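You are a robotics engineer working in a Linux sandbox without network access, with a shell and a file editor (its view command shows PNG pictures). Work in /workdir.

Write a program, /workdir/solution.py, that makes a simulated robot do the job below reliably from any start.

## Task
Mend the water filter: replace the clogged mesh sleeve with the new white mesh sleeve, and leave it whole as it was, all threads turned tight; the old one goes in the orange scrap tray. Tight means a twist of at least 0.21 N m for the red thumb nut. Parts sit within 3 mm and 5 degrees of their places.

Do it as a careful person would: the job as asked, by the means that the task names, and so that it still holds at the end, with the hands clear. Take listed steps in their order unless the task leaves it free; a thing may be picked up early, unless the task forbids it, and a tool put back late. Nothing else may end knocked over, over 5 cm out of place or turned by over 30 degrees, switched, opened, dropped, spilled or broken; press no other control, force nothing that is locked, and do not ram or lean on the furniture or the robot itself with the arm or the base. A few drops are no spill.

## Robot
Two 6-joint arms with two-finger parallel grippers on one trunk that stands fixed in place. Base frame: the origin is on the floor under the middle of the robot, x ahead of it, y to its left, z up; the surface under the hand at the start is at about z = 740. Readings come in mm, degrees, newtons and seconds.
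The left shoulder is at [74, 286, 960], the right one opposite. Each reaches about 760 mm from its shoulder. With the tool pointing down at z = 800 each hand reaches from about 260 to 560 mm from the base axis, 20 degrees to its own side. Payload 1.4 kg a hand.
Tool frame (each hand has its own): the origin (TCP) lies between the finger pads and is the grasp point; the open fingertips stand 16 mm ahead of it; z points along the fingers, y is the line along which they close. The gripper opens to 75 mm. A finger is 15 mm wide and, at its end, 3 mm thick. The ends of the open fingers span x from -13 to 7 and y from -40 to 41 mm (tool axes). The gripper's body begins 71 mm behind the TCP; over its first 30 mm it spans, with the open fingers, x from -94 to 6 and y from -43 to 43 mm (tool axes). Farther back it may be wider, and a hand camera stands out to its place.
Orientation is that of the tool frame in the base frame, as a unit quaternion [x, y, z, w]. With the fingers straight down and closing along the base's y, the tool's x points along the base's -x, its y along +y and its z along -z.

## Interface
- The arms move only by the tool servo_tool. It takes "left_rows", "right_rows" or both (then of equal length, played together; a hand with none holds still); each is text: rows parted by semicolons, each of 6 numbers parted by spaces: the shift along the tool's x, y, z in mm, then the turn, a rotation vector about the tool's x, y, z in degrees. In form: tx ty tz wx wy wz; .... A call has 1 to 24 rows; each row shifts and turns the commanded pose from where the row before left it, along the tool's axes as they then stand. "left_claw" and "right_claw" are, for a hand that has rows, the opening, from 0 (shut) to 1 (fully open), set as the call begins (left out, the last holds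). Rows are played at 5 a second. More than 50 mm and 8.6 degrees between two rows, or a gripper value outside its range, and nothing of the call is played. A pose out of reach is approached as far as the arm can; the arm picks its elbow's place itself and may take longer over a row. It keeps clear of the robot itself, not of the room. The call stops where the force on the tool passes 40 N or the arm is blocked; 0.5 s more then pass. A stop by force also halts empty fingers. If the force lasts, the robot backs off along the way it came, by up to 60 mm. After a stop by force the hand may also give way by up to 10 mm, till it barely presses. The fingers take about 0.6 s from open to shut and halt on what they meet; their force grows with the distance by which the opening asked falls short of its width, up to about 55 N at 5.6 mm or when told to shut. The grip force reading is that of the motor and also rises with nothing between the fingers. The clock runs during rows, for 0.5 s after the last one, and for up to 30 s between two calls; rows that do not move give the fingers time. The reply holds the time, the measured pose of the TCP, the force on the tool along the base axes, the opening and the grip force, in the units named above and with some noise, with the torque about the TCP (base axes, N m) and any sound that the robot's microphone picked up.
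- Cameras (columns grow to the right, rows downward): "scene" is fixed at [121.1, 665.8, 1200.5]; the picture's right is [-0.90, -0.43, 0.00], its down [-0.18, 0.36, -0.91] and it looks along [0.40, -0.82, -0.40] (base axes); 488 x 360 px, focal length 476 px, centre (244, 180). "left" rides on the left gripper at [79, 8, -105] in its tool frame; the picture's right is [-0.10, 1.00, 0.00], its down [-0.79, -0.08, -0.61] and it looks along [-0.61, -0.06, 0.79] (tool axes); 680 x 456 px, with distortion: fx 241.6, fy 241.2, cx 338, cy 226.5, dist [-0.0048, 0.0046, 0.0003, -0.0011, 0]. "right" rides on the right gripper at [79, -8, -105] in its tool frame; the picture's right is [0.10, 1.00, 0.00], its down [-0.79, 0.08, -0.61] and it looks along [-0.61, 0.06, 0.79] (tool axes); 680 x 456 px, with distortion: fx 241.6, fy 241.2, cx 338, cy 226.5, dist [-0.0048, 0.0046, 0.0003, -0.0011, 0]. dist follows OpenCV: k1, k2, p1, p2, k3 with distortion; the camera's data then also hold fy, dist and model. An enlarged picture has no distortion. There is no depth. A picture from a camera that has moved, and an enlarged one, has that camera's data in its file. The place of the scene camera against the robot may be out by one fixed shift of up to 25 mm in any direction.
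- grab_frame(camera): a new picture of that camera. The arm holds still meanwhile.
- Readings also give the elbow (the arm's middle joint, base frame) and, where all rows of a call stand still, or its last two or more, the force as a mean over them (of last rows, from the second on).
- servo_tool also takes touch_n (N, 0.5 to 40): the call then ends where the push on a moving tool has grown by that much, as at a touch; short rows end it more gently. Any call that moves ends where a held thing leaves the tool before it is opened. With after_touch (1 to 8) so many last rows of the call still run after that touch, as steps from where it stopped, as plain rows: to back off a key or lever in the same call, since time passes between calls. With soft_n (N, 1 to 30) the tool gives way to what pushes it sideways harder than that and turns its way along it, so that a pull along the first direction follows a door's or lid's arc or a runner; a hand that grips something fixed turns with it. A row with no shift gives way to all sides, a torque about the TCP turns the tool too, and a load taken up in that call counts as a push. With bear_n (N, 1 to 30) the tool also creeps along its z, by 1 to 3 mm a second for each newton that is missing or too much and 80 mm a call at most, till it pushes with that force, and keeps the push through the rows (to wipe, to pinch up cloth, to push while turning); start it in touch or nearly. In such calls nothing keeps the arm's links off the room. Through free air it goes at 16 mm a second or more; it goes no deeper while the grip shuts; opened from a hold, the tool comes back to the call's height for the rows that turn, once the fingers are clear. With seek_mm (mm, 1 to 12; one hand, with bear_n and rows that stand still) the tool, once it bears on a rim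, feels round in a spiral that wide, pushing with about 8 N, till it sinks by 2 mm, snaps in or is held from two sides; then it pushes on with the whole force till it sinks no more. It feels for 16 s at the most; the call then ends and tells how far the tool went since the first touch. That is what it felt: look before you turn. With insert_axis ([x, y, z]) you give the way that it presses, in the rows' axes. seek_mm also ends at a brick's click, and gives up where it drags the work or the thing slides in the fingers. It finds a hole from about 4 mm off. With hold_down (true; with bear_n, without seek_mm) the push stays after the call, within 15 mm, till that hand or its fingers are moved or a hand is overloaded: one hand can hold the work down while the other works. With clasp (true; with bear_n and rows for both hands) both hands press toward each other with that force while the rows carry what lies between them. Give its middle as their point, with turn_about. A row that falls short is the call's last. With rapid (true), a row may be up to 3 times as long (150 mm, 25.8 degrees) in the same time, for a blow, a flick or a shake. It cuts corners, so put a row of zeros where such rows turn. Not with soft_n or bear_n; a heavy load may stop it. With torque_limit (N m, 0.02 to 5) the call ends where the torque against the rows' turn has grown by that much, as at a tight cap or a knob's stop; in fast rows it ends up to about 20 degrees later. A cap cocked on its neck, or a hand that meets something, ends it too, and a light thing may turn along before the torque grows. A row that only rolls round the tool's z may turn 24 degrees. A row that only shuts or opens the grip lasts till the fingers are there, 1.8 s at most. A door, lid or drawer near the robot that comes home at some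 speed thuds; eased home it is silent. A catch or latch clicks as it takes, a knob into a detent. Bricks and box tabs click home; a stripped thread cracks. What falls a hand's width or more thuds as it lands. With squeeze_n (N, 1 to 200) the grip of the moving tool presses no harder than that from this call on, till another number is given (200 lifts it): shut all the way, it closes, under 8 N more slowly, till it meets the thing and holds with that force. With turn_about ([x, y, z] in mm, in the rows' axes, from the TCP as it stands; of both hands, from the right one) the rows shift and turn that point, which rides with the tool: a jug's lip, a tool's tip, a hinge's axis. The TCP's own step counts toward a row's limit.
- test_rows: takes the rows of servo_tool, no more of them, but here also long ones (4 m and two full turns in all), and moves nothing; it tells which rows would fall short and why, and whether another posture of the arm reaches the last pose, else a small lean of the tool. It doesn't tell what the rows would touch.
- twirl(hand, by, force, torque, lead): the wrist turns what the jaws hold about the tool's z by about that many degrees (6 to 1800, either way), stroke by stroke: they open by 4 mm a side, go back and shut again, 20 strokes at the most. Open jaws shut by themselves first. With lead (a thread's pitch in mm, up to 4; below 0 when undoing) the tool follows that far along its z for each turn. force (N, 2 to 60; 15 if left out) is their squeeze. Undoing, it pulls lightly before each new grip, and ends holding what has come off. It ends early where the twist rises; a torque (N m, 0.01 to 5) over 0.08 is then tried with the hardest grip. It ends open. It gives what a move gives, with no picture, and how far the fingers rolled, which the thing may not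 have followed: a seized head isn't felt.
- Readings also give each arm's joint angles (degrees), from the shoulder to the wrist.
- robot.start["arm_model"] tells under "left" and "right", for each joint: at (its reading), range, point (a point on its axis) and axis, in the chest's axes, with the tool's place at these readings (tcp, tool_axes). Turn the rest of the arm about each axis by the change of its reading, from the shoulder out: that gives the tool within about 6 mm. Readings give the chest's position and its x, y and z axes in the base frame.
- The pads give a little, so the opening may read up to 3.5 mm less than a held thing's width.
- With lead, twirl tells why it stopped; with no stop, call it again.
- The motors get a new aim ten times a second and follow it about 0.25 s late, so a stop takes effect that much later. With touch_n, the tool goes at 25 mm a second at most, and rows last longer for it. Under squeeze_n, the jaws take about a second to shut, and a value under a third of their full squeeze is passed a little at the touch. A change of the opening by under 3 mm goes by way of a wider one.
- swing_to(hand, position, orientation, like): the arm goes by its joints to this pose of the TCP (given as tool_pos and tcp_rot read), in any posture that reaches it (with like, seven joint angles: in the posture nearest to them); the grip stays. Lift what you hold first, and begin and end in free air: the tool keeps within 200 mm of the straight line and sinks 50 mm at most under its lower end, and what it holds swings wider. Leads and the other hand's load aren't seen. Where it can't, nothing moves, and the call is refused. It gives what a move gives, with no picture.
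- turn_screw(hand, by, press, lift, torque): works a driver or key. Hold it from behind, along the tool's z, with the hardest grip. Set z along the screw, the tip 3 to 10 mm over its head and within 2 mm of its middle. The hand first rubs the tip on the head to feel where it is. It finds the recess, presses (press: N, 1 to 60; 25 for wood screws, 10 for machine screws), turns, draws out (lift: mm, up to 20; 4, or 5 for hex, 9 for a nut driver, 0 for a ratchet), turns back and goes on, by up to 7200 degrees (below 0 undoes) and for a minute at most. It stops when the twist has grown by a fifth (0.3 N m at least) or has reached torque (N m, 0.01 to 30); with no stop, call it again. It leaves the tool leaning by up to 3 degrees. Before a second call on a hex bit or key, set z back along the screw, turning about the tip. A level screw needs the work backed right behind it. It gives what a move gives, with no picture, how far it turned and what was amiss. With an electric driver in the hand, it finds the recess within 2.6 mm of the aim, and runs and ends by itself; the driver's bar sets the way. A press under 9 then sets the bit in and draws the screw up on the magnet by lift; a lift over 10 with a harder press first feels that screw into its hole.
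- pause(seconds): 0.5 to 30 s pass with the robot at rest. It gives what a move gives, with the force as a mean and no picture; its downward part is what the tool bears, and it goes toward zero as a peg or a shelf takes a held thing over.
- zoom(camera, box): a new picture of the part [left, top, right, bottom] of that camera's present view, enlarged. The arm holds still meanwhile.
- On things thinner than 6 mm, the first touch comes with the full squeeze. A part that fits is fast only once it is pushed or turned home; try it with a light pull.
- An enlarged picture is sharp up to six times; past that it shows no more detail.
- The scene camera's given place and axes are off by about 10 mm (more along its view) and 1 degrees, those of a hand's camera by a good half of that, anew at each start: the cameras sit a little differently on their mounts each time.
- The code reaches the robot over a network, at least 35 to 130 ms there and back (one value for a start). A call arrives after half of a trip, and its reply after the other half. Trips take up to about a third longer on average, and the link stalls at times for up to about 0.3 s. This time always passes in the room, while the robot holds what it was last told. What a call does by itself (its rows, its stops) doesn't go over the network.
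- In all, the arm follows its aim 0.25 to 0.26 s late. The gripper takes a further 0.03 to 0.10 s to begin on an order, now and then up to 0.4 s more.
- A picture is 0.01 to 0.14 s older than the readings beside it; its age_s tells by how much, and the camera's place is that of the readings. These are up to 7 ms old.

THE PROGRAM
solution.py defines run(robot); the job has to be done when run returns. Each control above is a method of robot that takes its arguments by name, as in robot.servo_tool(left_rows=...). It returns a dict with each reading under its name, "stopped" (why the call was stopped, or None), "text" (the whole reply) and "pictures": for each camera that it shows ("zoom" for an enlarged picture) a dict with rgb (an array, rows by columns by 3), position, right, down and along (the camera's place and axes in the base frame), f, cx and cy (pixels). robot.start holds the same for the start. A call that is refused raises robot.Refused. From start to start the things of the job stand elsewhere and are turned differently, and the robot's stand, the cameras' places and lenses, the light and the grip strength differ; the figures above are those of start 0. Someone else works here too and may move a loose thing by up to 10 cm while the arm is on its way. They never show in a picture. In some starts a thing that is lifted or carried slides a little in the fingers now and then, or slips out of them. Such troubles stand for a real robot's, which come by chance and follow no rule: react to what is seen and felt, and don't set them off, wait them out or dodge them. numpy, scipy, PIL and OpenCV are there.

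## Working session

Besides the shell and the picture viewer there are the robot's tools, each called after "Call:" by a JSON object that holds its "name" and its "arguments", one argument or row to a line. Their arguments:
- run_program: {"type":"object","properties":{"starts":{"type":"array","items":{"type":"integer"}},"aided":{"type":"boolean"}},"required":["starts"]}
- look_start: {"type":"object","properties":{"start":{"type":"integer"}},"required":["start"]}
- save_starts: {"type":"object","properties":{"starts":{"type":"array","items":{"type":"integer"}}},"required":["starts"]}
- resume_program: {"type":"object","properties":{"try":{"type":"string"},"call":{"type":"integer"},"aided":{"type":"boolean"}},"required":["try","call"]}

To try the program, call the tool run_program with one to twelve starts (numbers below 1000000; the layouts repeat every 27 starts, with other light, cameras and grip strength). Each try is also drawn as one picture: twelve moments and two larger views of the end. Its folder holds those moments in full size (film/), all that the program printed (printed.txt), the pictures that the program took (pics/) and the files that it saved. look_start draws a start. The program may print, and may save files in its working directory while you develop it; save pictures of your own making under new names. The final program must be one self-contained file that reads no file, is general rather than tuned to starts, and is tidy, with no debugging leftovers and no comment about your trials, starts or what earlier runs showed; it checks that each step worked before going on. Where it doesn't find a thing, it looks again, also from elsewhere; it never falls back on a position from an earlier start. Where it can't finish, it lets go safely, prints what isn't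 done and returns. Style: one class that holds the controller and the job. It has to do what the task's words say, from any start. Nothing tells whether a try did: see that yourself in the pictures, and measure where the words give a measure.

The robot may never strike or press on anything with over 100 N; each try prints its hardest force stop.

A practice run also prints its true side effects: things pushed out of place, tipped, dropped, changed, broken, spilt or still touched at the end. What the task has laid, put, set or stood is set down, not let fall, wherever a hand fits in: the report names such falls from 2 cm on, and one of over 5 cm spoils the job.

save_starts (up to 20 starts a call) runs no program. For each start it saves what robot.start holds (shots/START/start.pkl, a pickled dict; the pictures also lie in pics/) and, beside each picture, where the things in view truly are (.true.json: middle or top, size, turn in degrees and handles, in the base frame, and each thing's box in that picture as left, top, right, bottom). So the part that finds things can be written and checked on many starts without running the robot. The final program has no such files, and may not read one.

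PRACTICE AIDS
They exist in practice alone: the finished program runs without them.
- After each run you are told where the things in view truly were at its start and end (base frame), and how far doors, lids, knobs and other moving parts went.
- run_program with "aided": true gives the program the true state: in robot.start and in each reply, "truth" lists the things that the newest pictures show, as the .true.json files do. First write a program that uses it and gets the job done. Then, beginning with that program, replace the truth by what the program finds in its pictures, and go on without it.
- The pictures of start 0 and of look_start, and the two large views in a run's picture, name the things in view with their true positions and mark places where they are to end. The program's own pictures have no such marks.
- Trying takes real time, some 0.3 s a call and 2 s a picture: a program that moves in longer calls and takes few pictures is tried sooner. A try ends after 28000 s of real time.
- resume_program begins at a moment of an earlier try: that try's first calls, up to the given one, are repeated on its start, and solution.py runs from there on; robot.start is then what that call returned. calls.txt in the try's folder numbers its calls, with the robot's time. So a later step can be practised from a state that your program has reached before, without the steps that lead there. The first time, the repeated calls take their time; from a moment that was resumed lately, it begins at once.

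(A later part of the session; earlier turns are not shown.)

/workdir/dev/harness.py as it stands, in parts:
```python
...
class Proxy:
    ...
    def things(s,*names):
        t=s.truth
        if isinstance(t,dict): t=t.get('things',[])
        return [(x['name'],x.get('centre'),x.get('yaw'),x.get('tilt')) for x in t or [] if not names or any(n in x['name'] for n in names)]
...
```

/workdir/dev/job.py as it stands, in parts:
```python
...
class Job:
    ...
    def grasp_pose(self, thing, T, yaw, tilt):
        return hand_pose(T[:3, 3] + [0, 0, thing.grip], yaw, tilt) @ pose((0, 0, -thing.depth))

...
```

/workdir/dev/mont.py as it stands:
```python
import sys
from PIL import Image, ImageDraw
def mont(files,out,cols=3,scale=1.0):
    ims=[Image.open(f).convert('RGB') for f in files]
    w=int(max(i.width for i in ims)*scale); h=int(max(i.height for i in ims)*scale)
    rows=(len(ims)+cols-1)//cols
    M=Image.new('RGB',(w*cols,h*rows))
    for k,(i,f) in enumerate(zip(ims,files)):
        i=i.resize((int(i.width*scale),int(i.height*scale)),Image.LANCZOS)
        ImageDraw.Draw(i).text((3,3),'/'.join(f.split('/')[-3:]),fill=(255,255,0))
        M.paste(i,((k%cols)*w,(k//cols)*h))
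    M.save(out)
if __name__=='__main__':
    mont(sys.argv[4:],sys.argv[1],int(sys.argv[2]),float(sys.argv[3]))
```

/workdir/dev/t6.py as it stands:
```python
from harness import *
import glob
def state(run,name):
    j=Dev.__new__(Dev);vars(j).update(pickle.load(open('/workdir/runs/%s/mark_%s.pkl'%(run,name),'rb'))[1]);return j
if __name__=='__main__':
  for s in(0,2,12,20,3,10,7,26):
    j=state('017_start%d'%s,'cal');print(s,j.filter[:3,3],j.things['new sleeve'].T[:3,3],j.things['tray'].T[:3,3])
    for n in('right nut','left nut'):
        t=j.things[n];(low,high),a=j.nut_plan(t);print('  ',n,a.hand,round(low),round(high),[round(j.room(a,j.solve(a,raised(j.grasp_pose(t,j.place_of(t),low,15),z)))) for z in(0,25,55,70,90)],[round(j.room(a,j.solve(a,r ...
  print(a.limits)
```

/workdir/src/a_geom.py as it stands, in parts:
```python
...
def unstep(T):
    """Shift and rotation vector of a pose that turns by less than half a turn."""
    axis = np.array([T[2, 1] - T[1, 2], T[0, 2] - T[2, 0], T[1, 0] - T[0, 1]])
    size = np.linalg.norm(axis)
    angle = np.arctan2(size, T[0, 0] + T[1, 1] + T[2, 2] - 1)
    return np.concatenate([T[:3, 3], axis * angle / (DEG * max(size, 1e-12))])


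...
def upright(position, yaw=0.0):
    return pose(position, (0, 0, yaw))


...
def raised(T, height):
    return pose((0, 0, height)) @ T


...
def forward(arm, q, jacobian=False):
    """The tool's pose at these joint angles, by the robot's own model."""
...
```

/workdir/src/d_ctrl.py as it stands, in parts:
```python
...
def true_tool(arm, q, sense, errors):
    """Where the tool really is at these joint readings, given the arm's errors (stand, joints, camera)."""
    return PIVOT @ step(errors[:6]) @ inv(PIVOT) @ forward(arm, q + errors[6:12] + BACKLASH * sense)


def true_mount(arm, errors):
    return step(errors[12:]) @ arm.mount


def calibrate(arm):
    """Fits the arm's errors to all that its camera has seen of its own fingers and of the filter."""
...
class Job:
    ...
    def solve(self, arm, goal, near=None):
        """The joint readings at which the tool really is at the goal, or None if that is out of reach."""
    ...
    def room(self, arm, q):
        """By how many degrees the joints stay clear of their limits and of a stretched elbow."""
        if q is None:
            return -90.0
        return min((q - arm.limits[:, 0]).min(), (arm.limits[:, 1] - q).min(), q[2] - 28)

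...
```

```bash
    def sits(self, arm, thing):
        """Measures how a part sits on the filter; tells whether that is its right place."""
        self.sight_filter(arm, thing.seat[:3, 3] + [0, 0, thing.top])
        fit = self.fit_thing(arm, thing, self.place_of(thing), 3, 2)
        if fit.share < 0.55:
            raise InterruptedError(thing.name)
        thing.rest = inv(self.filter) @ fit.place
        off = apply(thing.rest, (0, 0, thing.top)) - apply(thing.seat, (0, 0, thing.top))
        return np.linalg.norm(off[:2]) < 3.5 and abs(off[2]) < 2.5

    def fit_in(self, thing):
        """Puts a part onto its seat; tells whether the camera then shows it there."""
        plan = self.fetch(thing, self.seat_of(thing))
        if not self.insert(thing, plan.yaws[1]):
            return False
        self.lower(plan.arm, self.height_of(thing))
        self.let_go(thing)
        thing.rest, thing.T = inv(self.filter) @ thing.T, None
        return self.sits(plan.arm, thing)

    # ------------------------------------------------------------ the nuts

    def stroke_range(self, arm, nut, stud):
        """The widest run of yaws over which the arm can turn a nut on this stud."""
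        towards = stud[:2, 3] - arm.points[0, :2]
        best, run = [0], []
        for yaw in np.arctan2(towards[1], towards[0]) / DEG + np.arange(-120, 121, 5):
            tool = self.grasp_pose(nut, stud, yaw, NUT_TILT)
            run = run + [yaw] if all(self.room(arm, self.solve(arm, raised(tool, z))) > 3 for z in (0, 25)) else []
            best = max(best, run, key=len)
        return best[0], best[-1]

    def nut_plan(self, nut):
        """The arm that turns this nut best, the yaws between which it can, and the one from which it comes best."""
        stud, plans = self.seat_of(nut), []
        for arm in self.arms.values():
            low, high = self.stroke_range(arm, nut, stud)
            merit = min(high - low, 200) - np.linalg.norm(stud[:2, 3] - arm.points[0, :2]) / 10
            plans.append(Bag(merit=merit, arm=arm, low=low, high=high))
        plan = max(plans, key=lambda plan: plan.merit)
        if plan.high - plan.low < 70:
            raise RuntimeError("the %s is out of the hands' reach" % nut.name)
        plan.front = max(np.linspace(plan.low + 65, plan.high, 12), key=lambda yaw: -abs(yaw) / 30 + min(
            self.room(plan.arm, self.solve(plan.arm, self.grasp_pose(nut, raised(stud, 60), yaw, NUT_TILT))), 8))
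        return plan

    def stroke(self, arm, nut, T, yaws, climb, opening, pace=20, **options):
        """Sets the fingers, then turns the hand about the nut's axis between two yaws, rising by climb."""
        count = int(abs(yaws[1] - yaws[0]) / pace) + 2
        even = np.arange(1, count + 1) / count
        path = [arm.want]
        for share in (even + np.sin(even * np.pi / 2) ** 2) / 2:
            tool = self.grasp_pose(nut, raised(T, share * climb), yaws[0] + share * (yaws[1] - yaws[0]), NUT_TILT)
            path.append(self.solve(arm, tool, path[-1]))
        return self.follow(arm, path, rest=0, opening=opening, rapid=True, **options)

    def come_to_nut(self, arm, nut, yaw):
        """Sets the open fingers around a nut on its stud."""
        self.travel(arm, raised(self.grasp_pose(nut, self.place_of(nut), yaw, NUT_TILT), 55), opening=nut.width + 8)
        self.sight(arm, nut)
        self.aim(arm, self.grasp_pose(nut, raised(self.place_of(nut), 18), yaw, NUT_TILT), tolerance=1.5)
        self.glide(arm, self.grasp_pose(nut, self.place_of(nut), yaw, NUT_TILT), 6)

    def leave_nut(self, arm, nut, T, yaws):
        self.stroke(arm, nut, T, yaws, 0, nut.width + 12)
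        self.lift(arm, 40)

    def unscrew(self, nut):
        """Turns a nut stroke by stroke until a light pull lifts it off its stud; tells whether it came off."""
        plan = self.nut_plan(nut)
        arm, yaw = plan.arm, plan.front
        self.come_to_nut(arm, nut, yaw)
        nut.untouched = False
        for count in range(40):
            climb = PITCH * (plan.high - yaw) / 360
            turned = self.stroke(arm, nut, self.place_of(nut), (yaw, plan.high), climb, 0)
            if not (turned and self.holds(arm, nut)) or self.height_of(nut) > THREAD + 5:
                break
            nut.rest = raised(nut.rest, climb)
            if self.height_of(nut) > THREAD - 2:
                before = self.tool(arm)[2, 3]
                self.lift(arm, 11, rest=0)
                if self.tool(arm)[2, 3] > before + 5 and self.holds(arm, nut):
                    nut.rest = raised(nut.rest, self.tool(arm)[2, 3] - before)
                    self.take(arm, nut)
                    self.lift(arm, 22, 8)
                    self.measure_grasp(nut)
                    return True
                if not self.holds(arm, nut):
                    break
                self.glide(arm, self.grasp_pose(nut, self.place_of(nut), plan.high, NUT_TILT), rest=0)
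            self.stroke(arm, nut, self.place_of(nut), (plan.high, plan.low), 0, nut.width + 8)
            yaw = plan.low
            if count % 3 == 2:
                self.anchor(arm)
        raise InterruptedError(nut.name)

    def tighten(self, arm, nut, T, yaw):
        """Turns a nut on in small steps from this yaw; tells by how much, and whether it became tight."""
        self.grip(arm, 0)
        twists = []
        for turned in range(4, 61, 4):
            self.follow(arm, [self.solve(arm, self.grasp_pose(nut, T, yaw - turned, NUT_TILT), arm.want)], rest=0)
            twists.append(arm.moment[2])
            if len(twists) > 1 and min(twists[-2:]) > TIGHT or len(twists) > 5 and max(twists) < 0.2:
                break
        return turned, np.mean(twists[-3:]) > 0.8 * TIGHT and self.holds(arm, nut)

    def screw_on(self, nut):
        """Sets a nut on its stud, runs it down and tightens it; tells whether it then sits there."""
        plan = self.nut_plan(nut)
        arm, yaw, loose, tight = plan.arm, plan.front, nut.width + 8, False
        if nut.rest is None:
            self.fetch(nut, None, [arm], [NUT_TILT])
            if not self.insert(nut, yaw):
                return False
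            self.lower(arm, self.height_of(nut) - THREAD, 4)
            nut.arm, nut.rest = None, raised(nut.seat, THREAD)
        else:
            self.come_to_nut(arm, nut, yaw)
        seat, left = self.seat_of(nut), self.height_of(nut)
        for count in range(40):
            T, climb = raised(seat, max(left, 0) - 1.5 * (count < 2)), PITCH * (plan.low - yaw) / 360
            free = self.stroke(arm, nut, T, (yaw, plan.low), climb, 0, 20 if left + climb > 0.9 else 8, torque_limit=0.2)
            now = plan.low + wrap(yaw_of(self.tool(arm, arm.want)) + 180 - plan.low - 90) + 90
            if not self.holds(arm, nut) or left < -4:
                break
            left -= PITCH * (yaw - now) / 360
            T = raised(seat, max(left, 0))
            if not free or arm.moment[2] > 0.25:
                self.stroke(arm, nut, T, (now, plan.front), 0, loose)
                self.anchor(arm)
                turned, tight = self.tighten(arm, nut, T, plan.front)
                now, left = plan.front - turned, left - PITCH * turned / 360
                if tight:
                    break
            self.stroke(arm, nut, T, (now, plan.high), 0, loose)
            if count % 3 == 2 or arm.adrift:
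                self.anchor(arm)
            yaw = plan.high
        self.leave_nut(arm, nut, T, (now, plan.front))
        nut.rest = raised(nut.seat, max(left, 0))
        return self.sits(arm, nut) and tight

    # ------------------------------------------------------------ the job

    def get_bearings(self, arm):
        """Calibrates the arm on its fingers and on the filter, and looks over the table."""
        side = HANDS[arm.hand]
        self.make_room(arm)
        for x, y, yaw in ((250, 170, 0), (270, 120, -50), (260, 220, 40)):
            self.swing(arm, self.vantage(arm, (x, side * y, TABLE + 210), side * yaw), opening=30)
            seen = self.sight_fingers(arm)
            self.grip(arm, FULL_OPENING)
            if self.sight_fingers(arm) and seen:
                break
        if not arm.sightings:
            raise RuntimeError("the %s camera does not show its fingers" % arm.hand)
        for x, y, yaw in ((390, 40, -20), (330, -20, -50), (420, 90, 20), (400, -20, -70), (320, 100, 0)):
            q = self.vantage(arm, (x, side * y, TABLE + 210), side * yaw)
            fit = q is not None and self.swing(arm, q) and self.spot_filter(arm, self.look(arm))
            if fit:
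                break
        else:
            raise RuntimeError("the filter was not found")
        if self.filter is None:
            self.filter = upright(np.append(fit.place[:2, 3], TABLE), yaw_of(fit.place))
        self.learn(arm, fit, self.filter)
        for x, y, z, yaw in ((0, 50, 175, 50), (10, 50, 160, -80), (-40, 70, 150, -20)):
            q = self.vantage(arm, apply(self.filter, (x, side * y, z)), side * yaw, 12)
            if q is not None:
                self.swing(arm, q, opening=FULL_OPENING)
                fit = self.fit_filter(arm, self.filter, 15)
                if fit.share > 0.6:
                    self.learn(arm, fit, self.filter)
        for x, y, yaw in ((380, 60, 0), (270, 130, 0)):
            self.swing(arm, self.vantage(arm, (x, side * y, TABLE + 235), side * yaw))
            view = self.look(arm)
            self.bare |= bare_table(view)
            for name in ("new sleeve", "tray"):
                if self.things[name].T is None:
                    self.spot(arm, self.things[name], view)

    def recover(self, name):
        """Finds the filter or a part again that is not where it should be."""
        print("The %s is not where it should be; looking for it." % name)
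        if name == "filter":
            self.search_filter()
            return
        thing = self.things[name]
        near, arm = self.place_of(thing)[:2, 3], next(arm for arm in self.arms.values() if not arm.parked)
        thing.arm = thing.rest = thing.T = None
        thing.untouched = False
        self.mark("lost")
        self.grip(arm, min(thing.width + 16, FULL_OPENING))
        if self.tool(arm)[2, 3] < TABLE + 150:
            self.lift(arm, 40)
        self.anchor(arm)
        for arm, view in self.outlooks(near):
            if self.spot_seated(arm, thing) or self.spot(arm, thing, view):
                return
        raise RuntimeError("the %s was not found" % name)

    def spot_seated(self, arm, thing):
        """Tells whether the camera shows a part on or just over its seat."""
        if self.fit_filter(arm, self.filter, 8).share < 0.4:
            return False
        fit = self.fit_thing(arm, thing, raised(self.filter @ thing.seat, THREAD / 2 * ("nut" in thing.name)), 4, 2)
        if fit.share > 0.6:
            thing.rest = raised(thing.seat, max(fit.place[2, 3] - self.seat_of(thing)[2, 3], 0))
        return fit.share > 0.6

    def take_off(self, thing):
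        """Takes a part off the filter and stands it on the table."""
        if thing.rest is not None:
            self.unscrew(thing) if "nut" in thing.name else self.fetch(thing)
        if thing.arm:
            self.put_aside(thing)
        return True

    def in_tray(self, thing):
        tray = self.things["tray"]
        middle = thing.T is not None and apply(inv(tray.T) @ thing.T, (0, 0, thing.top / 2))
        return thing.T is not None and (np.abs(middle[:2]) < TRAY["solids"][0].high[:2] - 15).all()

    def scrap(self, thing):
        """Stands a part in the tray; tells whether it is there."""
        tray = self.things["tray"]
        if self.in_tray(thing):
            return True
        arm = self.fetch(thing, tray.T).arm
        for _ in range(4):
            floor = raised(tray.T, 4)
            merit, yaw = self.best_yaw(arm, thing, floor, tilt_of(inv(thing.grasp)))
            if merit < 0:
                break
            T = self.turned_to(thing, floor[:3, 3], yaw)
            self.carry(thing, raised(T, 55))
            if not self.spot(arm, tray, self.survey(arm)):
                self.search(tray, T[:2, 3])
            elif np.linalg.norm((tray.T - T)[:2, 3]) < 15:
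                self.set_down(thing, T)
                break
        return self.in_tray(thing)

    def persist(self, action, name):
        """Tries a step until it has worked, finding again whatever goes missing on the way."""
        for _ in range(6):
            try:
                if action(self.things[name]):
                    return
            except InterruptedError as missing:
                self.recover(str(missing))
        raise RuntimeError("it did not work in several attempts")

    def mend(self):
        for arm in self.arms.values():
            self.get_bearings(arm)
        for name in ("new sleeve", "tray"):
            if self.things[name].T is None:
                self.search(self.things[name], self.filter[:2, 3])
        self.mark("cal")
        steps = [(self.take_off, name) for name in ("right nut", "left nut", "cover", "strainer")]
        steps += [(self.scrap, "old sleeve")] + [(self.fit_in, name) for name in ("new sleeve", "strainer", "cover")]
        steps += [(self.screw_on, name) for name in ("left nut", "right nut")]
        for k, (action, name) in enumerate(steps):
            self.mark("s%d" % k)
            self.persist(action, name)
        for arm in self.arms.values():
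            if not arm.parked:
                self.park(arm)
E
cat dev/build.sh; bash dev/build.sh
cat > dev/dry.py <<'E'
# planning dry run: kinematic robot, perfect sight
import sys,traceback
from t6 import *
class Fake:
    n=0;last={'time':0}
class Dry(Job):
    def mark(s,n): s.stage=n
    def send(s,arm,orders,opening=None,**o):
        for q in orders:
            assert q is not None
            s.minroom=min(s.minroom,min((q-arm.limits[:,0]).min(),(arm.limits[:,1]-q).min()))
        arm.order=orders[-1];arm.q=arm.want.copy();s.calls+=1
        if opening is not None: arm.opening=opening if opening>0 else 29.3
        for t in s.things.values():
            if t.arm is arm: arm.opening=t.width
        arm.moment=np.array([0,0,0.])
        if 'torque_limit' in o:
            s.k=getattr(s,'k',0)+1
            return s.k%3!=0
        return True
    def holds(s,a,t): return True
    def tighten(s,arm,nut,T,yaw):
        Job.tighten(s,arm,nut,T,yaw);return 24,True
    def lower(s,arm,way,beyond=7.):
        s.lift(arm,-way-(beyond if beyond==10 else 0),4);return 0
    def anchor(s,a): pass
    def sight_filter(s,*a): pass
    def measure_grasp(s,t): pass
    def locate(s,arm,t,g,slack=6):
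        if t.name in s.moves and t.T is not None and s.stage in('s5','s6','s7','s8','s9'):
            s.moves.remove(t.name);s.new=s.moved_place(t);return False
        return True
    def moved_place(s,t):
        for _ in range(200):
            a=s.rng.uniform(0,7);T=pose(s.rng.uniform(50,100)*np.array([np.cos(a),np.sin(a),0]))@t.T
            if s.ok(t,T): return T
        return t.T
    def ok(s,t,T,gap=15):
        return 185<T[0,3]<590 and abs(T[1,3])<380 and distance_to(s.bodies([t.name]),apply(T,corners_of(t.solids)))>gap
    def survey(s,arm): return None
    def spot(s,arm,t,v):
        if t.name!='tray': t.T=s.new
        return True
    def spot_seated(s,*a): return False
    def sits(s,arm,t): t.rest=t.seat.copy();return True
    def get_bearings(s,a): pass
    def pick(s,t,plan):
        s.notes.append('%s:%s%d'%(t.name[:5],plan.arm.hand[0],plan.tilt));Job.pick(s,t,plan)
def one(seed):
    rng=np.random.default_rng(seed);st=[0,2,12,20,3,10,7,26][seed%8]
    j=Dry.__new__(Dry);vars(j).update(vars(state('017_start%d'%st,'cal')));j.rng=rng
    old=j.things;j.things={n:make_thing(n,*p) for n,p in PARTS.items()}
    for n in('tray','new sleeve'): j.things[n].T=old[n].T
    j.minroom=99;j.calls=0;j.notes=[];j.stage=''
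    for a in j.arms.values(): a.q=a.want.copy()
    if seed>=8:
        for _ in range(100):
            F=j.filter;j.filter=upright((rng.uniform(365,525),rng.uniform(-115,75),740),rng.uniform(-45,45))
            if distance_to([(BODY,j.filter)],apply(j.things['tray'].T,corners_of(TRAY['solids'])))>25: break
            j.filter=F
        t=j.things['new sleeve']
        for _ in range(300):
            T=upright((rng.uniform(210,575),rng.uniform(-305,5),740))
            if j.ok(t,T,30): t.T=T;break
    j.moves=['new sleeve']+[['cover','strainer','left nut','right nut'][rng.integers(4)]]*(seed%2)
    info='%d st%d F%s yaw %.0f S%s'%(seed,st,j.filter[:2,3].round(),yaw_of(j.filter),j.things['new sleeve'].T[:2,3].round())
    import io,contextlib
    try:
        with contextlib.redirect_stdout(io.StringIO()): j.mend()
        res='ok'
    except Exception as e:
        res='FAIL %s %r '%(j.stage,e)+'>'.join(f.name for f in traceback.extract_tb(e.__traceback__)[3:])+' new %s'%getattr(j,'new',np.zeros((4,4)))[:2,3].round()
    return j,'%s %s room %.1f calls %d %s'%(info,res,j.minroom,j.calls,' '.join(n for n in j.notes if not n.endswith('15')))
if __name__=='__main__':
    for seed in range(int(sys.argv[1]),int(sys.argv[2])): print(one(seed)[1],flush=True)
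E
cd dev; export OMP_NUM_THREADS=1; time (python3 dry.py 0 12 > d0.txt & python3 dry.py 12 24 > d1.txt; wait); cat d0.txt d1.txt
```

```text
cd /workdir/src; cat a_geom.py b_vision.py c_model.py d_ctrl.py $(ls e_*.py 2>/dev/null) > /workdir/dev/job.py
0 st0 F[ 516. -107.] yaw 3 S[ 415. -204.] ok room -2.7 calls 204 old s:l35
1 st2 F[ 493. -113.] yaw 2 S[ 518. -295.] ok room 2.0 calls 209 old s:l35 strai:r-25
2 st12 F[483.  70.] yaw 2 S[ 423. -106.] FAIL s0 RuntimeError("the right nut is out of the hands' reach") take_off>unscrew>nut_plan new [0. 0.] room 99.0 calls 0 
3 st20 F[496.  52.] yaw -2 S[ 477. -190.] ok room 2.6 calls 213 new s:r35 new s:l35
4 st3 F[376.  65.] yaw 3 S[241. -46.] ok room 3.6 calls 201 
5 st10 F[380. -82.] yaw -2 S[216. -52.] ok room 3.7 calls 205 old s:l25 new s:r-10
6 st7 F[ 398. -108.] yaw 4 S[ 434. -294.] ok room 3.7 calls 198 
7 st26 F[443.  -6.] yaw -2 S[ 297. -195.] ok room 5.8 calls 204 
8 st0 F[435. -44.] yaw -35 S[ 385. -230.] ok room 5.3 calls 202 
9 st2 F[492. -78.] yaw -39 S[256.  -7.] FAIL s1 RuntimeError("the left nut is out of the hands' reach") take_off>unscrew>nut_plan new [0. 0.] room 6.1 calls 27 
10 st12 F[518. -76.] yaw 30 S[ 264. -146.] FAIL s0 RuntimeError("the right nut is out of the hands' reach") take_off>unscrew>nut_plan new [0. 0.] room 99.0 calls 0 
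11 st20 F[386. -20.] yaw 9 S[ 220. -259.] ok room 2.9 calls 210 new s:r-10 new s:r-10
12 st3 F[405.  65.] yaw -28 S[ 275. -197.] ok room 3.1 calls 201 new s:l25 new s:r25
13 st10 F[ 407. -100.] yaw 40 S[ 434. -304.] ok room 3.8 calls 202 old s:l25
14 st7 F[498. -46.] yaw 18 S[ 233. -104.] ok room -0.3 calls 204 cover:r25 strai:l25 old s:l25 new s:l35 new s:r25 strai:l25 cover:r25
15 st26 F[372.  -6.] yaw -32 S[ 472. -198.] ok room 2.9 calls 208 new s:r25
16 st0 F[428. -62.] yaw 41 S[ 319. -131.] ok room 5.9 calls 199 
17 st2 F[500. -84.] yaw 5 S[ 344. -238.] ok room 3.3 calls 208 cover:r25 old s:l35 cover:r25
18 st12 F[429.  21.] yaw -20 S[240.  -4.] ok room 6.2 calls 199 new s:l-10
19 st20 F[375. -56.] yaw 20 S[ 549. -170.] ok room 2.8 calls 210 new s:r25
20 st3 F[410. -27.] yaw -34 S[ 236. -274.] ok room -3.6 calls 210 
21 st10 F[433. -94.] yaw 41 S[277.  -9.] ok room -0.7 calls 200 old s:l35 new s:r-10 strai:r-25
22 st7 F[424. -77.] yaw -37 S[ 515. -289.] FAIL s1 RuntimeError('there is no clear way for the left arm') take_off>put_aside>carry>travel new [0. 0.] room -1.0 calls 51 
23 st26 F[476.   7.] yaw -33 S[ 252. -102.] ok room -0.3 calls 202 
real	7m21.281s
user	13m8.777s
sys	0m0.544s
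```

```bash
cd /workdir/dev; export OMP_NUM_THREADS=1; cat > t9.py <<'E'
from t6 import *
j=state('017_start12','cal');t=j.things['right nut'];print(j.arms['left'].limits.T)
for st in (12,20):
  j=state('017_start%d'%st,'cal');print([a.errors[:12] for a in j.arms.values()])
j=state('017_start12','cal')
for P in((483,0),(520,0),(520,-40)):
  T=upright((*P,804))
  for a in j.arms.values():
    tw=T[:2,3]-a.points[0,:2];h=np.arctan2(tw[1],tw[0])/DEG
    for tilt in(15,25,35):
        print(P,a.hand,tilt,' '.join('%3d/%3d'%tuple(j.room(a,j.solve(a,raised(j.grasp_pose(t,T,h+y,tilt),z))) for z in(0,25)) for y in range(-120,121,20)))
a=j.arms['right'];T=upright((483,0,804))
for y in (0,40,80,120): print(j.solve(a,j.grasp_pose(t,T,35+y,15)))
E
python3 t9.py
```

```text
[[-148.  -88.    2.  -88.    2. -118.]
 [ 173.  118.  175.   88.  178.  118.]]
[array([-12.75,   2.89,   0.56,  -0.16,  -0.15,   1.75,   0.03,  -0.1 ,   0.23,  -1.93,   0.64,  -1.95]), array([-30.1 , -13.21,   0.31,  -0.49,  -0.11,   1.25,   1.15,   2.69,  -4.57,  -3.86,  -1.06,   0.37])]
[array([12.35, -2.82, -1.24, -0.01, -0.38, -1.88, -0.03,  0.1 ,  0.1 ,  1.37, -0.72,  1.87]), array([ 0.24, -0.95, -0.82,  0.18, -0.13, -1.38, -0.42,  0.31, -0.44,  0.15,  0.97,  2.29])]
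(483, 0) left 15 -90/-90 -90/-90 -90/-90  -6/-90   4/ -6   9/  2  11/  4  10/  2   6/ -3  -2/-90 -90/-90 -90/-90 -90/-90
(483, 0) left 25 -90/-90 -90/-90 -90/-90  17/ 12  30/ 26  37/ 34  39/ 36  38/ 35  32/ 28  21/ 16  -3/-90 -90/-90 -90/-90
(483, 0) left 35 -90/-90 -90/-90 -90/-90  29/ 26  46/ 43  55/ 52  58/ 56  56/ 53  48/ 46  34/ 30   4/ -5 -90/-90 -90/-90
(483, 0) right 15 -90/-90 -90/-90 -90/-90 -90/-90 -90/-90 -90/-90 -90/-90 -90/-90 -90/-90 -90/-90 -90/-90 -90/-90 -90/-90
(483, 0) right 25 -90/-90 -90/-90 -90/-90  10/  0  27/ 22  34/ 31  37/ 33  34/ 31  27/ 22  10/  1 -90/-90 -90/-90 -90/-90
(483, 0) right 35 -90/-90 -90/-90 -90/-90  27/ 23  45/ 42  54/ 52  57/ 55  54/ 52  45/ 43  28/ 24 -90/-90 -90/-90 -90/-90
(520, 0) left 15 -90/-90 -90/-90 -90/-90 -90/-90 -90/-90 -90/-90 -90/-90 -90/-90 -90/-90 -90/-90 -90/-90 -90/-90 -90/-90
(520, 0) left 25 -90/-90 -90/-90 -90/-90 -90/-90   7/ -1  18/ 14  22/ 18  20/ 15  10/  3 -90/-90 -90/-90 -90/-90 -90/-90
(520, 0) left 35 -90/-90 -90/-90 -90/-90   6/ -1  31/ 28  42/ 39  45/ 43  43/ 40  34/ 31  13/  7 -90/-90 -90/-90 -90/-90
(520, 0) right 15 -90/-90 -90/-90 -90/-90 -90/-90 -90/-90 -90/-90 -90/-90 -90/-90 -90/-90 -90/-90 -90/-90 -90/-90 -90/-90
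(520, 0) right 25 -90/-90 -90/-90 -90/-90 -90/-90 -90/-90  10/  2  15/  9  11/  2 -90/-90 -90/-90 -90/-90 -90/-90 -90/-90
(520, 0) right 35 -90/-90 -90/-90 -90/-90 -90/-90  28/ 25  40/ 37  44/ 41  40/ 38  29/ 25 -90/-90 -90/-90 -90/-90 -90/-90
(520, -40) left 15 -90/-90 -90/-90 -90/-90 -90/-90 -90/-90 -90/-90 -90/-90 -90/-90 -90/-90 -90/-90 -90/-90 -90/-90 -90/-90
(520, -40) left 25 -90/-90 -90/-90 -90/-90 -90/-90 -90/-90 -10/-90   1/-90  -4/-90 -90/-90 -90/-90 -90/-90 -90/-90 -90/-90
(520, -40) left 35 -90/-90 -90/-90 -90/-90 -90/-90  17/ 12  31/ 28  35/ 32  32/ 29  21/ 16 -90/-90 -90/-90 -90/-90 -90/-90
(520, -40) right 15 -90/-90 -90/-90 -90/-90 -90/-90 -90/-90 -90/-90 -90/-90 -90/-90 -90/-90 -90/-90 -90/-90 -90/-90 -90/-90
(520, -40) right 25 -90/-90 -90/-90 -90/-90 -90/-90  19/ 14  28/ 24  31/ 27  29/ 24  20/ 14 -90/-90 -90/-90 -90/-90 -90/-90
(520, -40) right 35 -90/-90 -90/-90 -90/-90  20/ 15  40/ 37  50/ 47  53/ 51  50/ 48  41/ 38  21/ 16 -90/-90 -90/-90 -90/-90
None
None
None
None
```

```bash
cd /workdir/dev; export OMP_NUM_THREADS=1; cat > t10.py <<'E'
from t6 import *
for st in (0,2,12,20,3,10,7,26):
  j=state('017_start%d'%st,'cal')
  for a in j.arms.values():
    back=inv(true_mount(a,a.errors))
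    ms=[unstep(s.back@back@(np.eye(4) if s.target is None else inv(true_tool(a,s.q,s.sense,a.errors))@s.target)) for s in a.sightings]
    print(st,a.hand[0],a.errors.round(1),[int(m@s.info@m) for m,s in zip(ms,a.sightings)])
E
python3 t10.py; cd ..; ls runs/017_start12/fit*; python3 dev/mont.py dev/m.png 3 0.6 $(ls runs/017_start12/fit_0{08,10,13,15,28,30,33,35}_1.jpg 2>/dev/null)
```

```text
0 l [ 36.  -15.9  -4.    0.4  -0.8   0.9  -1.    5.2  -8.   10.   -1.1  -1.6  -3.2   3.8   6.2  -0.2  -0.9  -0.2] [2, 5, 60, 110, 16]
0 r [ 23.8 -12.1   0.6   0.   -0.3   3.4  -1.2  -0.3   0.9   0.4  -0.4  -3.9  -3.8   7.3   9.    0.7   0.4  -0.4] [0, 6, 5, 5, 9, 2]
2 l [ 15.5 -19.5  -0.1   0.3  -0.2   1.5   0.    1.8  -2.    4.6   0.1  -1.3  -7.1  -0.8  10.8  -0.   -0.2  -0.5] [7, 4, 4, 9, 2]
2 r [ -4.4 -22.4   2.    0.3   0.2   2.   -0.5  -0.1   0.4  -0.7   0.5   4.3   1.8  -2.7   5.    0.4  -0.1   0.1] [0, 6, 1, 4, 7, 0]
12 l [-12.8   2.9   0.6  -0.2  -0.1   1.7   0.   -0.1   0.2  -1.9   0.6  -2.   -3.   -3.5  -3.6   0.4  -0.3   0.2] [52, 14, 3, 11, 4, 0]
12 r [-30.1 -13.2   0.3  -0.5  -0.1   1.2   1.2   2.7  -4.6  -3.9  -1.1   0.4   2.9   0.8  -1.5   0.   -0.2   0.1] [4, 4, 5, 7, 4]
20 l [12.3 -2.8 -1.2 -0.  -0.4 -1.9 -0.   0.1  0.1  1.4 -0.7  1.9  0.   6.3 -5.4 -0.3  0.  -0.4] [53, 30, 2, 8, 6, 0]
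20 r [ 0.2 -0.9 -0.8  0.2 -0.1 -1.4 -0.4  0.3 -0.4  0.1  1.   2.3  3.5 -5.9 -2.4 -0.4 -0.  -0.3] [9, 3, 1, 2, 4]
3 l [-23.7   1.1  -0.9   0.2  -0.2   2.9   0.4  -0.1  -0.4  -2.5   2.1  -2.8   7.4   1.1  -6.3   0.1  -0.1  -0.1] [1, 6, 0, 1, 2, 1]
3 r [-15.1   1.2   0.8  -0.4  -0.4   2.6   1.5  -0.2   0.5  -2.9   2.9   2.9  -6.9   0.9   3.6  -0.1   0.1   0.4] [20, 15, 3, 3, 2, 1]
10 l [-13.1  11.9   2.3   0.6  -0.6  -1.5   0.3   0.6  -0.2  -2.2   0.4   1.7   6.8   1.   -7.2   0.5   0.1  -0.4] [1, 3, 4, 6, 1]
10 r [-4.7  5.6  0.7 -0.1 -0.4 -1.7  0.1  0.2  0.2  0.3  1.2  4.4  0.2 -2.   3.1  0.4  0.1  0.2] [5, 7, 4, 9, 3, 0]
7 l [ 10.7 -22.7  -1.2   0.5  -0.8   3.2   0.1   0.4   0.1   2.1   1.9  -3.3  -0.9   0.8   6.    0.3  -0.7   0.2] [55, 12, 2, 6, 6, 3]
7 r [ -8.9 -20.9   1.9  -0.3  -0.2   3.9   0.3   0.    0.2  -3.3  -0.2  -0.5  -8.9  -0.8  15.3   0.2  -0.1   0.5] [94, 11, 0, 5, 2, 0]
26 l [ 15.9 -13.5   0.7   0.1  -0.   -1.7   0.3  -0.1   1.2   1.8   0.7   2.    5.8   1.8  -7.1   0.   -0.   -0. ] [8, 5, 2, 3, 7, 3]
26 r [-7.3 -8.1  0.6 -0.  -0.  -1.6 -0.5 -0.1  0.2 -1.7  0.9 -0.4 -2.2  7.3 -4.4 -0.2 -0.  -1.1] [12, 12, 1, 3, 2, 2]
runs/017_start12/fit_003_1.jpg
runs/017_start12/fit_003_2.jpg
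runs/017_start12/fit_003_3.jpg
runs/017_start12/fit_005_1.jpg
runs/017_start12/fit_005_2.jpg
runs/017_start12/fit_005_3.jpg
runs/017_start12/fit_008_1.jpg
runs/017_start12/fit_010_1.jpg
runs/017_start12/fit_013_1.jpg
runs/017_start12/fit_015_1.jpg
runs/017_start12/fit_018_1.jpg
runs/017_start12/fit_023_1.jpg
runs/017_start12/fit_023_2.jpg
runs/017_start12/fit_023_3.jpg
runs/017_start12/fit_025_1.jpg
runs/017_start12/fit_025_2.jpg
runs/017_start12/fit_025_3.jpg
runs/017_start12/fit_028_1.jpg
runs/017_start12/fit_030_1.jpg
runs/017_start12/fit_032_1.jpg
```

View /workdir/dev/m.png

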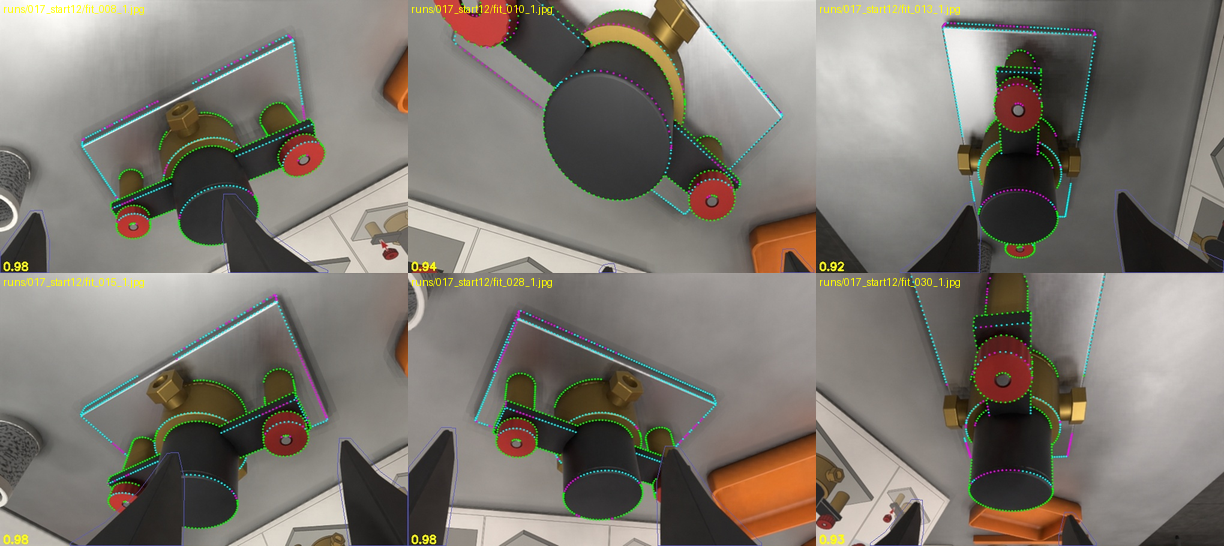

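```bash
cd /workdir/dev; export OMP_NUM_THREADS=1; cat > t10.py <<'E'
from t6 import *
for st,h in ((0,'left'),(2,'left'),(12,'right'),(12,'left'),(0,'right')):
    j=state('017_start%d'%st,'cal');a=j.arms[h];log=pickle.load(open('/workdir/runs/017_start%d/log.pkl'%st,'rb'))
    print(st,h,j.filter[:3,3])
    e=np.zeros(18);e[12:]=a.errors[12:]
    for s in a.sightings:
        if s.target is None: continue
        F=true_tool(a,s.q,s.sense,e)@true_mount(a,e)@inv(s.back)
        best=min(log,key=lambda l:np.abs(np.array(l[3].get(h+'_joint angles',[999]*7))[JOINTS]-s.q).max())
        print('  q',s.q.round(1),'read',np.array(best[3][h+'_joint angles']),'F',unstep(F).round(1),best[0],best[3]['stopped'])
E
python3 t10.py
```

```text
0 left [ 516.36 -106.88  740.  ]
  q [26.1 42.4 53.2 79.8 89.8 45.8] read [26.1 42.5  0.  53.1 79.9 89.8 45.8] F [ 515.9 -107.3  759.9   -2.5   -5.7    2.4] 16 None
  q [ 35.8  59.   32.6  61.3  73.5 -40.7] read [ 35.8  59.    0.   32.7  61.2  73.6 -40.7] F [ 509.2 -122.5  763.9   -4.4   -4.5    2.4] 19 None
  q [40.6 53.7 43.1 66.6 94.  19.9] read [40.6 53.6  0.  43.3 66.4 94.  20. ] F [ 505.1 -119.4  763.5   -4.6   -5.3    2.6] 21 None
2 left [ 492.54 -113.23  740.  ]
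  q [49.9 38.8 60.  75.2 90.1 -0.1] read [49.9 38.8  0.  60.  75.2 90.1 -0.1] F [ 492.4 -113.2  755.7   -3.8   -2.6    1.4] 11 None
  q [ 36.5  57.1  37.3  61.6  71.8 -40.8] read [ 36.5  57.1   0.   37.2  61.7  71.9 -40.8] F [ 494.  -112.7  752.6   -3.3   -2.5    1.3] 15 None
  q [40.2 54.4 43.8 66.9 93.1 19.6] read [40.2 54.3  0.  43.9 66.8 93.2 19.7] F [ 494.8 -112.1  753.8   -3.3   -3.2    1.3] 17 None
12 right [482.82  69.98 740.  ]
  q [37.3 38.2 59.6 76.4 91.9 17.2] read [37.3 38.2  0.  59.5 76.4 91.9 17.2] F [482.6  32.1 727.6  -3.9   4.   -0.3] 26 None
  q [ 30.1  58.   38.5  65.9  66.8 -42.8] read [ 30.1  58.1   0.   38.3  66.   66.8 -42.8] F [488.1  45.1 734.2  -3.    4.4  -0.7] 29 None
  q [35.6 50.8 51.9 64.2 96.4 16.6] read [35.5 50.7  0.  52.1 64.1 96.4 16.6] F [487.3  39.1 731.7  -3.7   4.   -0.5] 31 None
12 left [482.82  69.98 740.  ]
  q [37.3 38.1 59.6 76.  92.1 17.3] read [37.3 38.1  0.  59.5 76.  92.1 17.3] F [481.9  70.2 736.8   0.3   2.4   1.8] 6 None
  q [ 22.   50.   46.6  81.7 100.3  71.2] read [ 21.9  50.    0.   46.7  81.6 100.2  71.1] F [487.9  65.2 739.2   0.3   1.9   2.1] 9 None
  q [ 23.3  53.8  43.2  77.9  79.4 -55.9] read [ 23.3  53.7   0.   43.4  77.7  79.4 -55.8] F [483.9  64.3 740.3   0.1   2.3   1.9] 12 None
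  q [22.8 36.3 76.6 57.3 89.8  2.7] read [22.8 36.3  0.  76.5 57.4 89.8  2.7] F [486.6  64.7 738.6  -0.    2.2   2. ] 14 None
0 right [ 516.36 -106.88  740.  ]
  q [37.4 38.6 58.9 76.2 92.1 17.3] read [37.4 38.7  0.  58.8 76.3 92.1 17.3] F [486.3 -89.8 741.8   1.   -0.2  -3.4] 33 None
  q [ 19.5  44.2  56.2  74.5 100.9  74.8] read [ 19.6  44.1   0.   56.3  74.4 101.   74.8] F [499.2 -87.8 740.9   0.5  -1.4  -3.6] 36 None
  q [ 20.7  45.7  58.5  68.8  80.4 -52.2] read [ 20.7  45.6   0.   58.7  68.7  80.5 -52.2] F [490.1 -87.8 741.6   0.2  -0.2  -3.4] 39 None
  q [19.9 31.4 83.4 52.5 90.5  5.5] read [19.9 31.4  0.  83.5 52.5 90.5  5.6] F [495.2 -88.7 742.9   0.7  -0.5  -3.5] 41 None
```

```bash
cd /workdir/dev; export OMP_NUM_THREADS=1; cat > t10.py <<'E'
from t6 import *
for st,h in ((0,'left'),(2,'left'),(12,'right')):
    j=state('017_start%d'%st,'cal');a=j.arms[h];S=a.sightings
    for k in [None]+list(range(len(S))):
        a.sightings=[s for i,s in enumerate(S) if i!=k];a.errors=np.zeros(18);calibrate(a);calibrate(a)
        back=inv(true_mount(a,a.errors))
        ms=[unstep(s.back@back@(np.eye(4) if s.target is None else inv(true_tool(a,s.q,s.sense,a.errors))@s.target)) for s in S]
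        print(st,h,k,a.errors.round(1),[int(m@s.info@m) for m,s in zip(ms,S)], '' if k is None else ms[k].round(1))
    print([s.sense for s in S[2:]])
E
python3 t10.py; cd ..; ls runs/017_start0/fit_0[012]*|tr '\n' ' '; sed -n 1,22p runs/017_start0/calls.txt | tr '\n' ';'; python3 dev/mont.py dev/m.png 3 0.6 $(ls runs/017_start0/fit_0{08,11,14,15,18,20,21,23}_1.jpg 2>/dev/null)
```

```text
0 left None [ 36.  -15.9  -4.    0.4  -0.8   0.9  -1.    5.2  -8.   10.   -1.1  -1.6  -3.2   3.8   6.2  -0.2  -0.9  -0.2] [2, 5, 60, 110, 16] 
0 left 0 [ 36.  -16.7  -4.    0.4  -0.8   1.1  -1.    5.   -7.7   9.9  -0.9  -1.4  -3.3   3.9   6.2   0.1  -0.9   0.2] [62, 19, 54, 85, 14] [ 0.1 -0.1 -0.1 -0.3 -0.  -0.4]
0 left 1 [ 36.1 -15.9  -4.5   0.4  -0.8   0.8  -1.    5.1  -7.8   9.8  -1.   -1.4  -3.1   3.7   6.1  -0.2  -0.7  -0.2] [9, 25, 55, 90, 19] [-0.2  0.1  0.1 -0.1 -0.4 -0.1]
0 left 2 [ 27.3 -11.1   0.3   0.2   0.4  -0.6  -0.6   4.6  -6.    7.4   0.6  -0.1  -3.2   3.8   6.2  -0.2  -0.9  -0.2] [1, 4, 1185, 25, 49] [-4.2 -9.5  3.3 -0.9  0.3  0.2]
0 left 3 [ 41.3 -17.9   0.6   0.9  -0.7   0.5  -1.2   1.5   0.1   5.2  -1.7  -1.6  -3.2   3.8   6.1  -0.3  -1.   -0.3] [1, 2, 13, 716, 8] [-5.2  6.7 -2.2  0.7 -0.4  0.4]
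0 left 4 [ 30.2 -10.8   0.6   1.1  -0.7   0.9  -1.1   5.2  -6.5   7.8  -1.8  -1.7  -3.2   3.8   6.1  -0.2  -0.9  -0.2] [1, 7, 56, 65, 181] [ 3.5  0.   2.2  0.2  0.1 -0.1]
[array([-1.,  1., -1.,  1., -1.,  1.]), array([ 1.,  1., -1., -1., -1., -1.]), array([ 1., -1.,  1.,  1.,  1.,  1.])]
2 left None [ 15.5 -19.5  -0.1   0.3  -0.2   1.5   0.    1.8  -2.    4.6   0.1  -1.3  -7.1  -0.8  10.8  -0.   -0.2  -0.5] [7, 4, 4, 9, 2] 
2 left 0 [ 15.8 -20.3  -0.2   0.2  -0.2   1.5   0.    1.6  -1.8   4.5   0.2  -1.3  -7.   -0.8  10.7   0.1  -0.2  -0.4] [22, 1, 4, 8, 2] [-0.2 -0.1  0.5 -0.1  0.2 -0.1]
2 left 1 [ 14.4 -18.5   0.2   0.2  -0.1   1.4   0.    2.   -2.4   4.5   0.1  -1.2  -7.2  -0.8  11.2  -0.    0.   -0.5] [0, 46, 4, 6, 1] [ 0.2  0.1 -0.5  0.  -0.3  0. ]
2 left 2 [ 15.2 -19.3   0.1   0.2   0.    1.2   0.1   1.1  -0.8   3.8   0.3  -1.1  -7.   -0.8  10.8  -0.   -0.2  -0.5] [7, 4, 23, 6, 4] [ 0.8 -1.4 -0.7  0.2  0.1  0. ]
2 left 3 [ 16.8 -22.7   0.8  -0.    0.1   1.8   0.1   1.1  -0.5   4.    0.3  -1.7  -7.1  -0.8  10.8  -0.   -0.2  -0.6] [7, 3, 1, 36, 1] [-1.2  1.7  0.8  0.3 -0.3 -0.3]
2 left 4 [ 15.3 -19.6  -0.1   0.3  -0.2   1.5   0.    1.7  -1.9   4.6   0.1  -1.4  -7.1  -0.8  10.8  -0.   -0.2  -0.6] [7, 3, 6, 5, 8] [-0.  -0.7 -0.2 -0.2  0.3  0.1]
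[array([ 1.  ,  1.  , -0.08, -0.86, -1.  , -1.  ]), array([-1.,  1., -1., -1., -1., -1.]), array([ 1., -1.,  1.,  1.,  1.,  1.])]
12 right None [-30.1 -13.2   0.3  -0.5  -0.1   1.2   1.2   2.7  -4.6  -3.9  -1.1   0.4   2.9   0.8  -1.5   0.   -0.2   0.1] [4, 4, 5, 7, 4] 
12 right 0 [-29.9 -12.1   0.1  -0.4  -0.1   1.1   1.2   2.5  -4.3  -3.9  -0.9   0.4   2.8   0.6  -1.4  -0.1  -0.2  -0.1] [28, 3, 4, 7, 4] [ 0.3  0.1 -0.3  0.2  0.1  0.3]
12 right 1 [-30.1 -13.6   0.5  -0.5  -0.2   1.4   1.2   2.7  -4.5  -4.   -1.    0.5   3.    0.8  -1.7   0.1  -0.    0.1] [1, 20, 5, 5, 4] [-0.3 -0.1  0.3 -0.  -0.3 -0.1]
12 right 2 [-29.1 -12.3  -0.3  -0.1   0.1   1.9   1.3   1.9  -3.3  -4.3  -0.3   0.9   2.9   0.8  -1.5   0.1  -0.2   0.1] [3, 5, 83, 5, 5] [-0.4  3.  -0.7  0.1  0.1 -0.2]
12 right 3 [-26.2  -5.5   1.7  -0.    0.1   0.3   1.1   0.7  -0.8  -5.5  -0.8  -0.7   2.9   0.7  -1.5   0.1  -0.2   0.1] [4, 2, 1, 226, 1] [-4.2 -3.2 -1.2 -0.5  0.2  0.2]
12 right 4 [-31.7 -13.9   2.3  -0.5  -0.    1.2   1.2   2.5  -3.7  -4.8  -1.    0.3   2.9   0.8  -1.5   0.1  -0.2   0.1] [4, 3, 3, 7, 18] [ 0.7  0.   0.8 -0.1  0.3 -0. ]
[array([ 1.,  1., -1.,  1.,  1., -1.]), array([-1.,  1., -1., -1., -1., -1.]), array([ 1., -1.,  1., -1.,  1.,  1.])]
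runs/017_start0/fit_003_1.jpg runs/017_start0/fit_003_2.jpg runs/017_start0/fit_003_3.jpg runs/017_start0/fit_005_1.jpg runs/017_start0/fit_005_2.jpg runs/017_start0/fit_005_3.jpg runs/017_start0/fit_008_1.jpg runs/017_start0/fit_009_1.jpg runs/017_start0/fit_010_1.jpg runs/017_start0/fit_013_1.jpg runs/017_start0/fit_014_1.jpg runs/017_start0/fit_015_1.jpg runs/017_start0/fit_018_1.jpg runs/017_start0/fit_020_1.jpg runs/017_start0/fit_022_1.jpg runs/017_start0/fit_025_1.jpg 1 2.5 s servo_tool;2 4.5 s servo_tool;3 4.6 s zoom;4 6.4 s servo_tool;5 6.5 s zoom;6 9.7 s servo_tool;7 9.8 s zoom;8 11.7 s zoom;9 12.3 s zoom;10 12.8 s zoom;11 15.3 s servo_tool;12 15.4 s zoom;13 17.4 s zoom;14 17.9 s zoom;15 18.5 s zoom;16 22.6 s servo_tool;17 22.7 s zoom;18 24.8 s zoom;19 31.0 s servo_tool;20 31.1 s zoom;21 35.1 s servo_tool;22 35.2 s zoom;
```

View /workdir/dev/m.png

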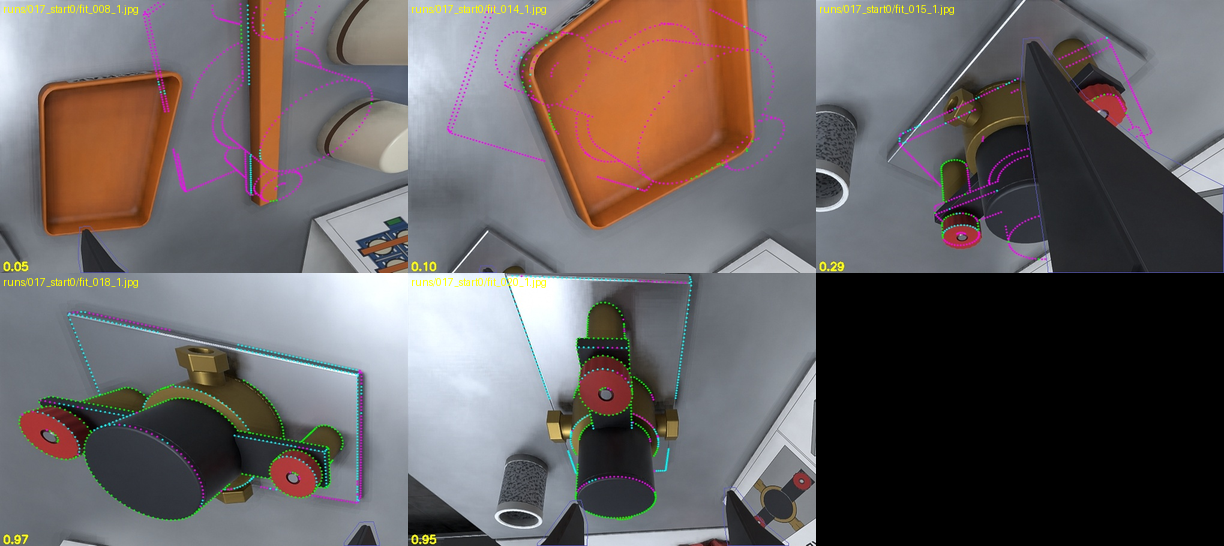

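```bash
cd /workdir/dev; export OMP_NUM_THREADS=1; ls ../runs/017_start0/pics | head -40 | tr '\n' ' '; cat > t10.py <<'E'
from t6 import *
import json
for st in (0,2,12,7):
    run='017_start%d'%st
    j=state(run,'cal');fs=sorted(glob.glob('/workdir/runs/%s/pics/*zoom.json'%run));vs=sorted(glob.glob('/workdir/runs/%s/view_*.pkl'%run))
    out=[]
    for f,v in zip(fs,vs):
        p=json.load(open(f));d=pickle.load(open(v,'rb'));a=j.arms[d['hand']]
        C=forward(a,d['q'])@a.mount
        out.append('%s:%.1f'%(v[-7:-4],np.linalg.norm(C[:3,3]-p['position'])))
    print(st,len(fs),len(vs),' '.join(out))
print(p)
E
python3 t10.py
```

```text
000_left.json 000_left.png 000_right.json 000_right.png 000_scene.json 000_scene.png 003_zoom.json 003_zoom.png 006_zoom.json 006_zoom.png 008_zoom.json 008_zoom.png 009_zoom.json 009_zoom.png 011_zoom.json 011_zoom.png 012_zoom.json 012_zoom.png 014_zoom.json 014_zoom.png 015_zoom.json 015_zoom.png 017_zoom.json 017_zoom.png 018_zoom.json 018_zoom.png 021_zoom.json 021_zoom.png 022_zoom.json 022_zoom.png 025_zoom.json 025_zoom.png 027_zoom.json 027_zoom.png 030_zoom.json 030_zoom.png 031_zoom.json 031_zoom.png 034_zoom.json 034_zoom.png 0 28 28 003:0.6 005:0.6 007:0.3 008:0.4 009:0.4 010:0.4 012:0.5 013:0.6 014:0.6 015:0.6 017:0.6 018:0.7 020:1.2 022:0.3 024:0.6 025:0.6 027:0.4 030:0.6 032:0.5 034:0.6 035:0.5 037:0.7 040:0.9 042:0.5 044:0.3 046:0.4 049:1.1 084:0.5
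2 25 25 003:0.4 005:0.5 007:0.2 008:0.2 009:0.3 010:0.3 012:1.1 013:0.9 014:0.9 016:1.3 018:0.3 020:0.3 021:0.3 023:0.4 026:0.1 028:0.3 030:0.1 031:0.3 033:0.8 036:0.9 038:0.7 040:0.4 042:0.4 045:1.2 079:0.6
12 18 18 003:0.5 005:0.3 007:0.5 008:0.5 010:0.5 013:1.2 015:0.6 017:0.2 018:0.2 020:0.4 023:0.2 025:0.5 027:0.3 028:0.2 030:0.7 032:0.7 034:0.3 036:0.4
7 92 92 003:0.2 005:0.1 007:0.3 008:0.4 010:0.8 013:1.0 015:0.2 017:0.2 018:0.2 020:0.3 023:0.2 025:0.4 027:0.5 028:0.5 030:1.0 033:0.9 035:0.6 037:0.3 039:0.6 042:1.0 076:0.5 085:0.7 119:0.5 128:0.4 130:0.4 134:0.5 138:0.4 147:0.2 149:0.2 153:0.6 159:0.9 169:0.8 171:0.2 175:0.6 180:0.5 181:0.5 189:0.0 192:0.8 193:0.9 196:0.2 198:0.2 202:0.5 207:0.7 208:0.7 211:0.2 212:0.2 218:0.7 219:0.7 224:1.2 226:1.3 230:1.4 235:0.3 236:0.3 238:0.5 239:0.5 245:0.4 246:0.4 249:0.7 252:0.3 256:0.5 260:0.4 261:0.4 265:0.4 266:0.4 268:0.3 269:0.3 273:0.5 274:0.5 280:0.2 281:0.2 286:0.7 288:1.0 292:0.6 296:0.3 297:0.5 302:0.2 303:0.2 308:0.4 309:0.4 349:0.7 350:0.7 355:0.8 359:0.4 363:0.8 367:0.5 368:0.5 373:0.1 374:0.1 377:0.5 378:0.5 418:0.5 419:0.6
{'position': [302.6, -111.4, 949.2], 'right': [0.4546, 0.8883, -0.0663], 'down': [0.5909, -0.2449, 0.7687], 'along': [0.6665, -0.3886, -0.6363], 'f': 1259.6, 'cx': 315.8, 'cy': 557.3, 'age_s': 0.045}
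```

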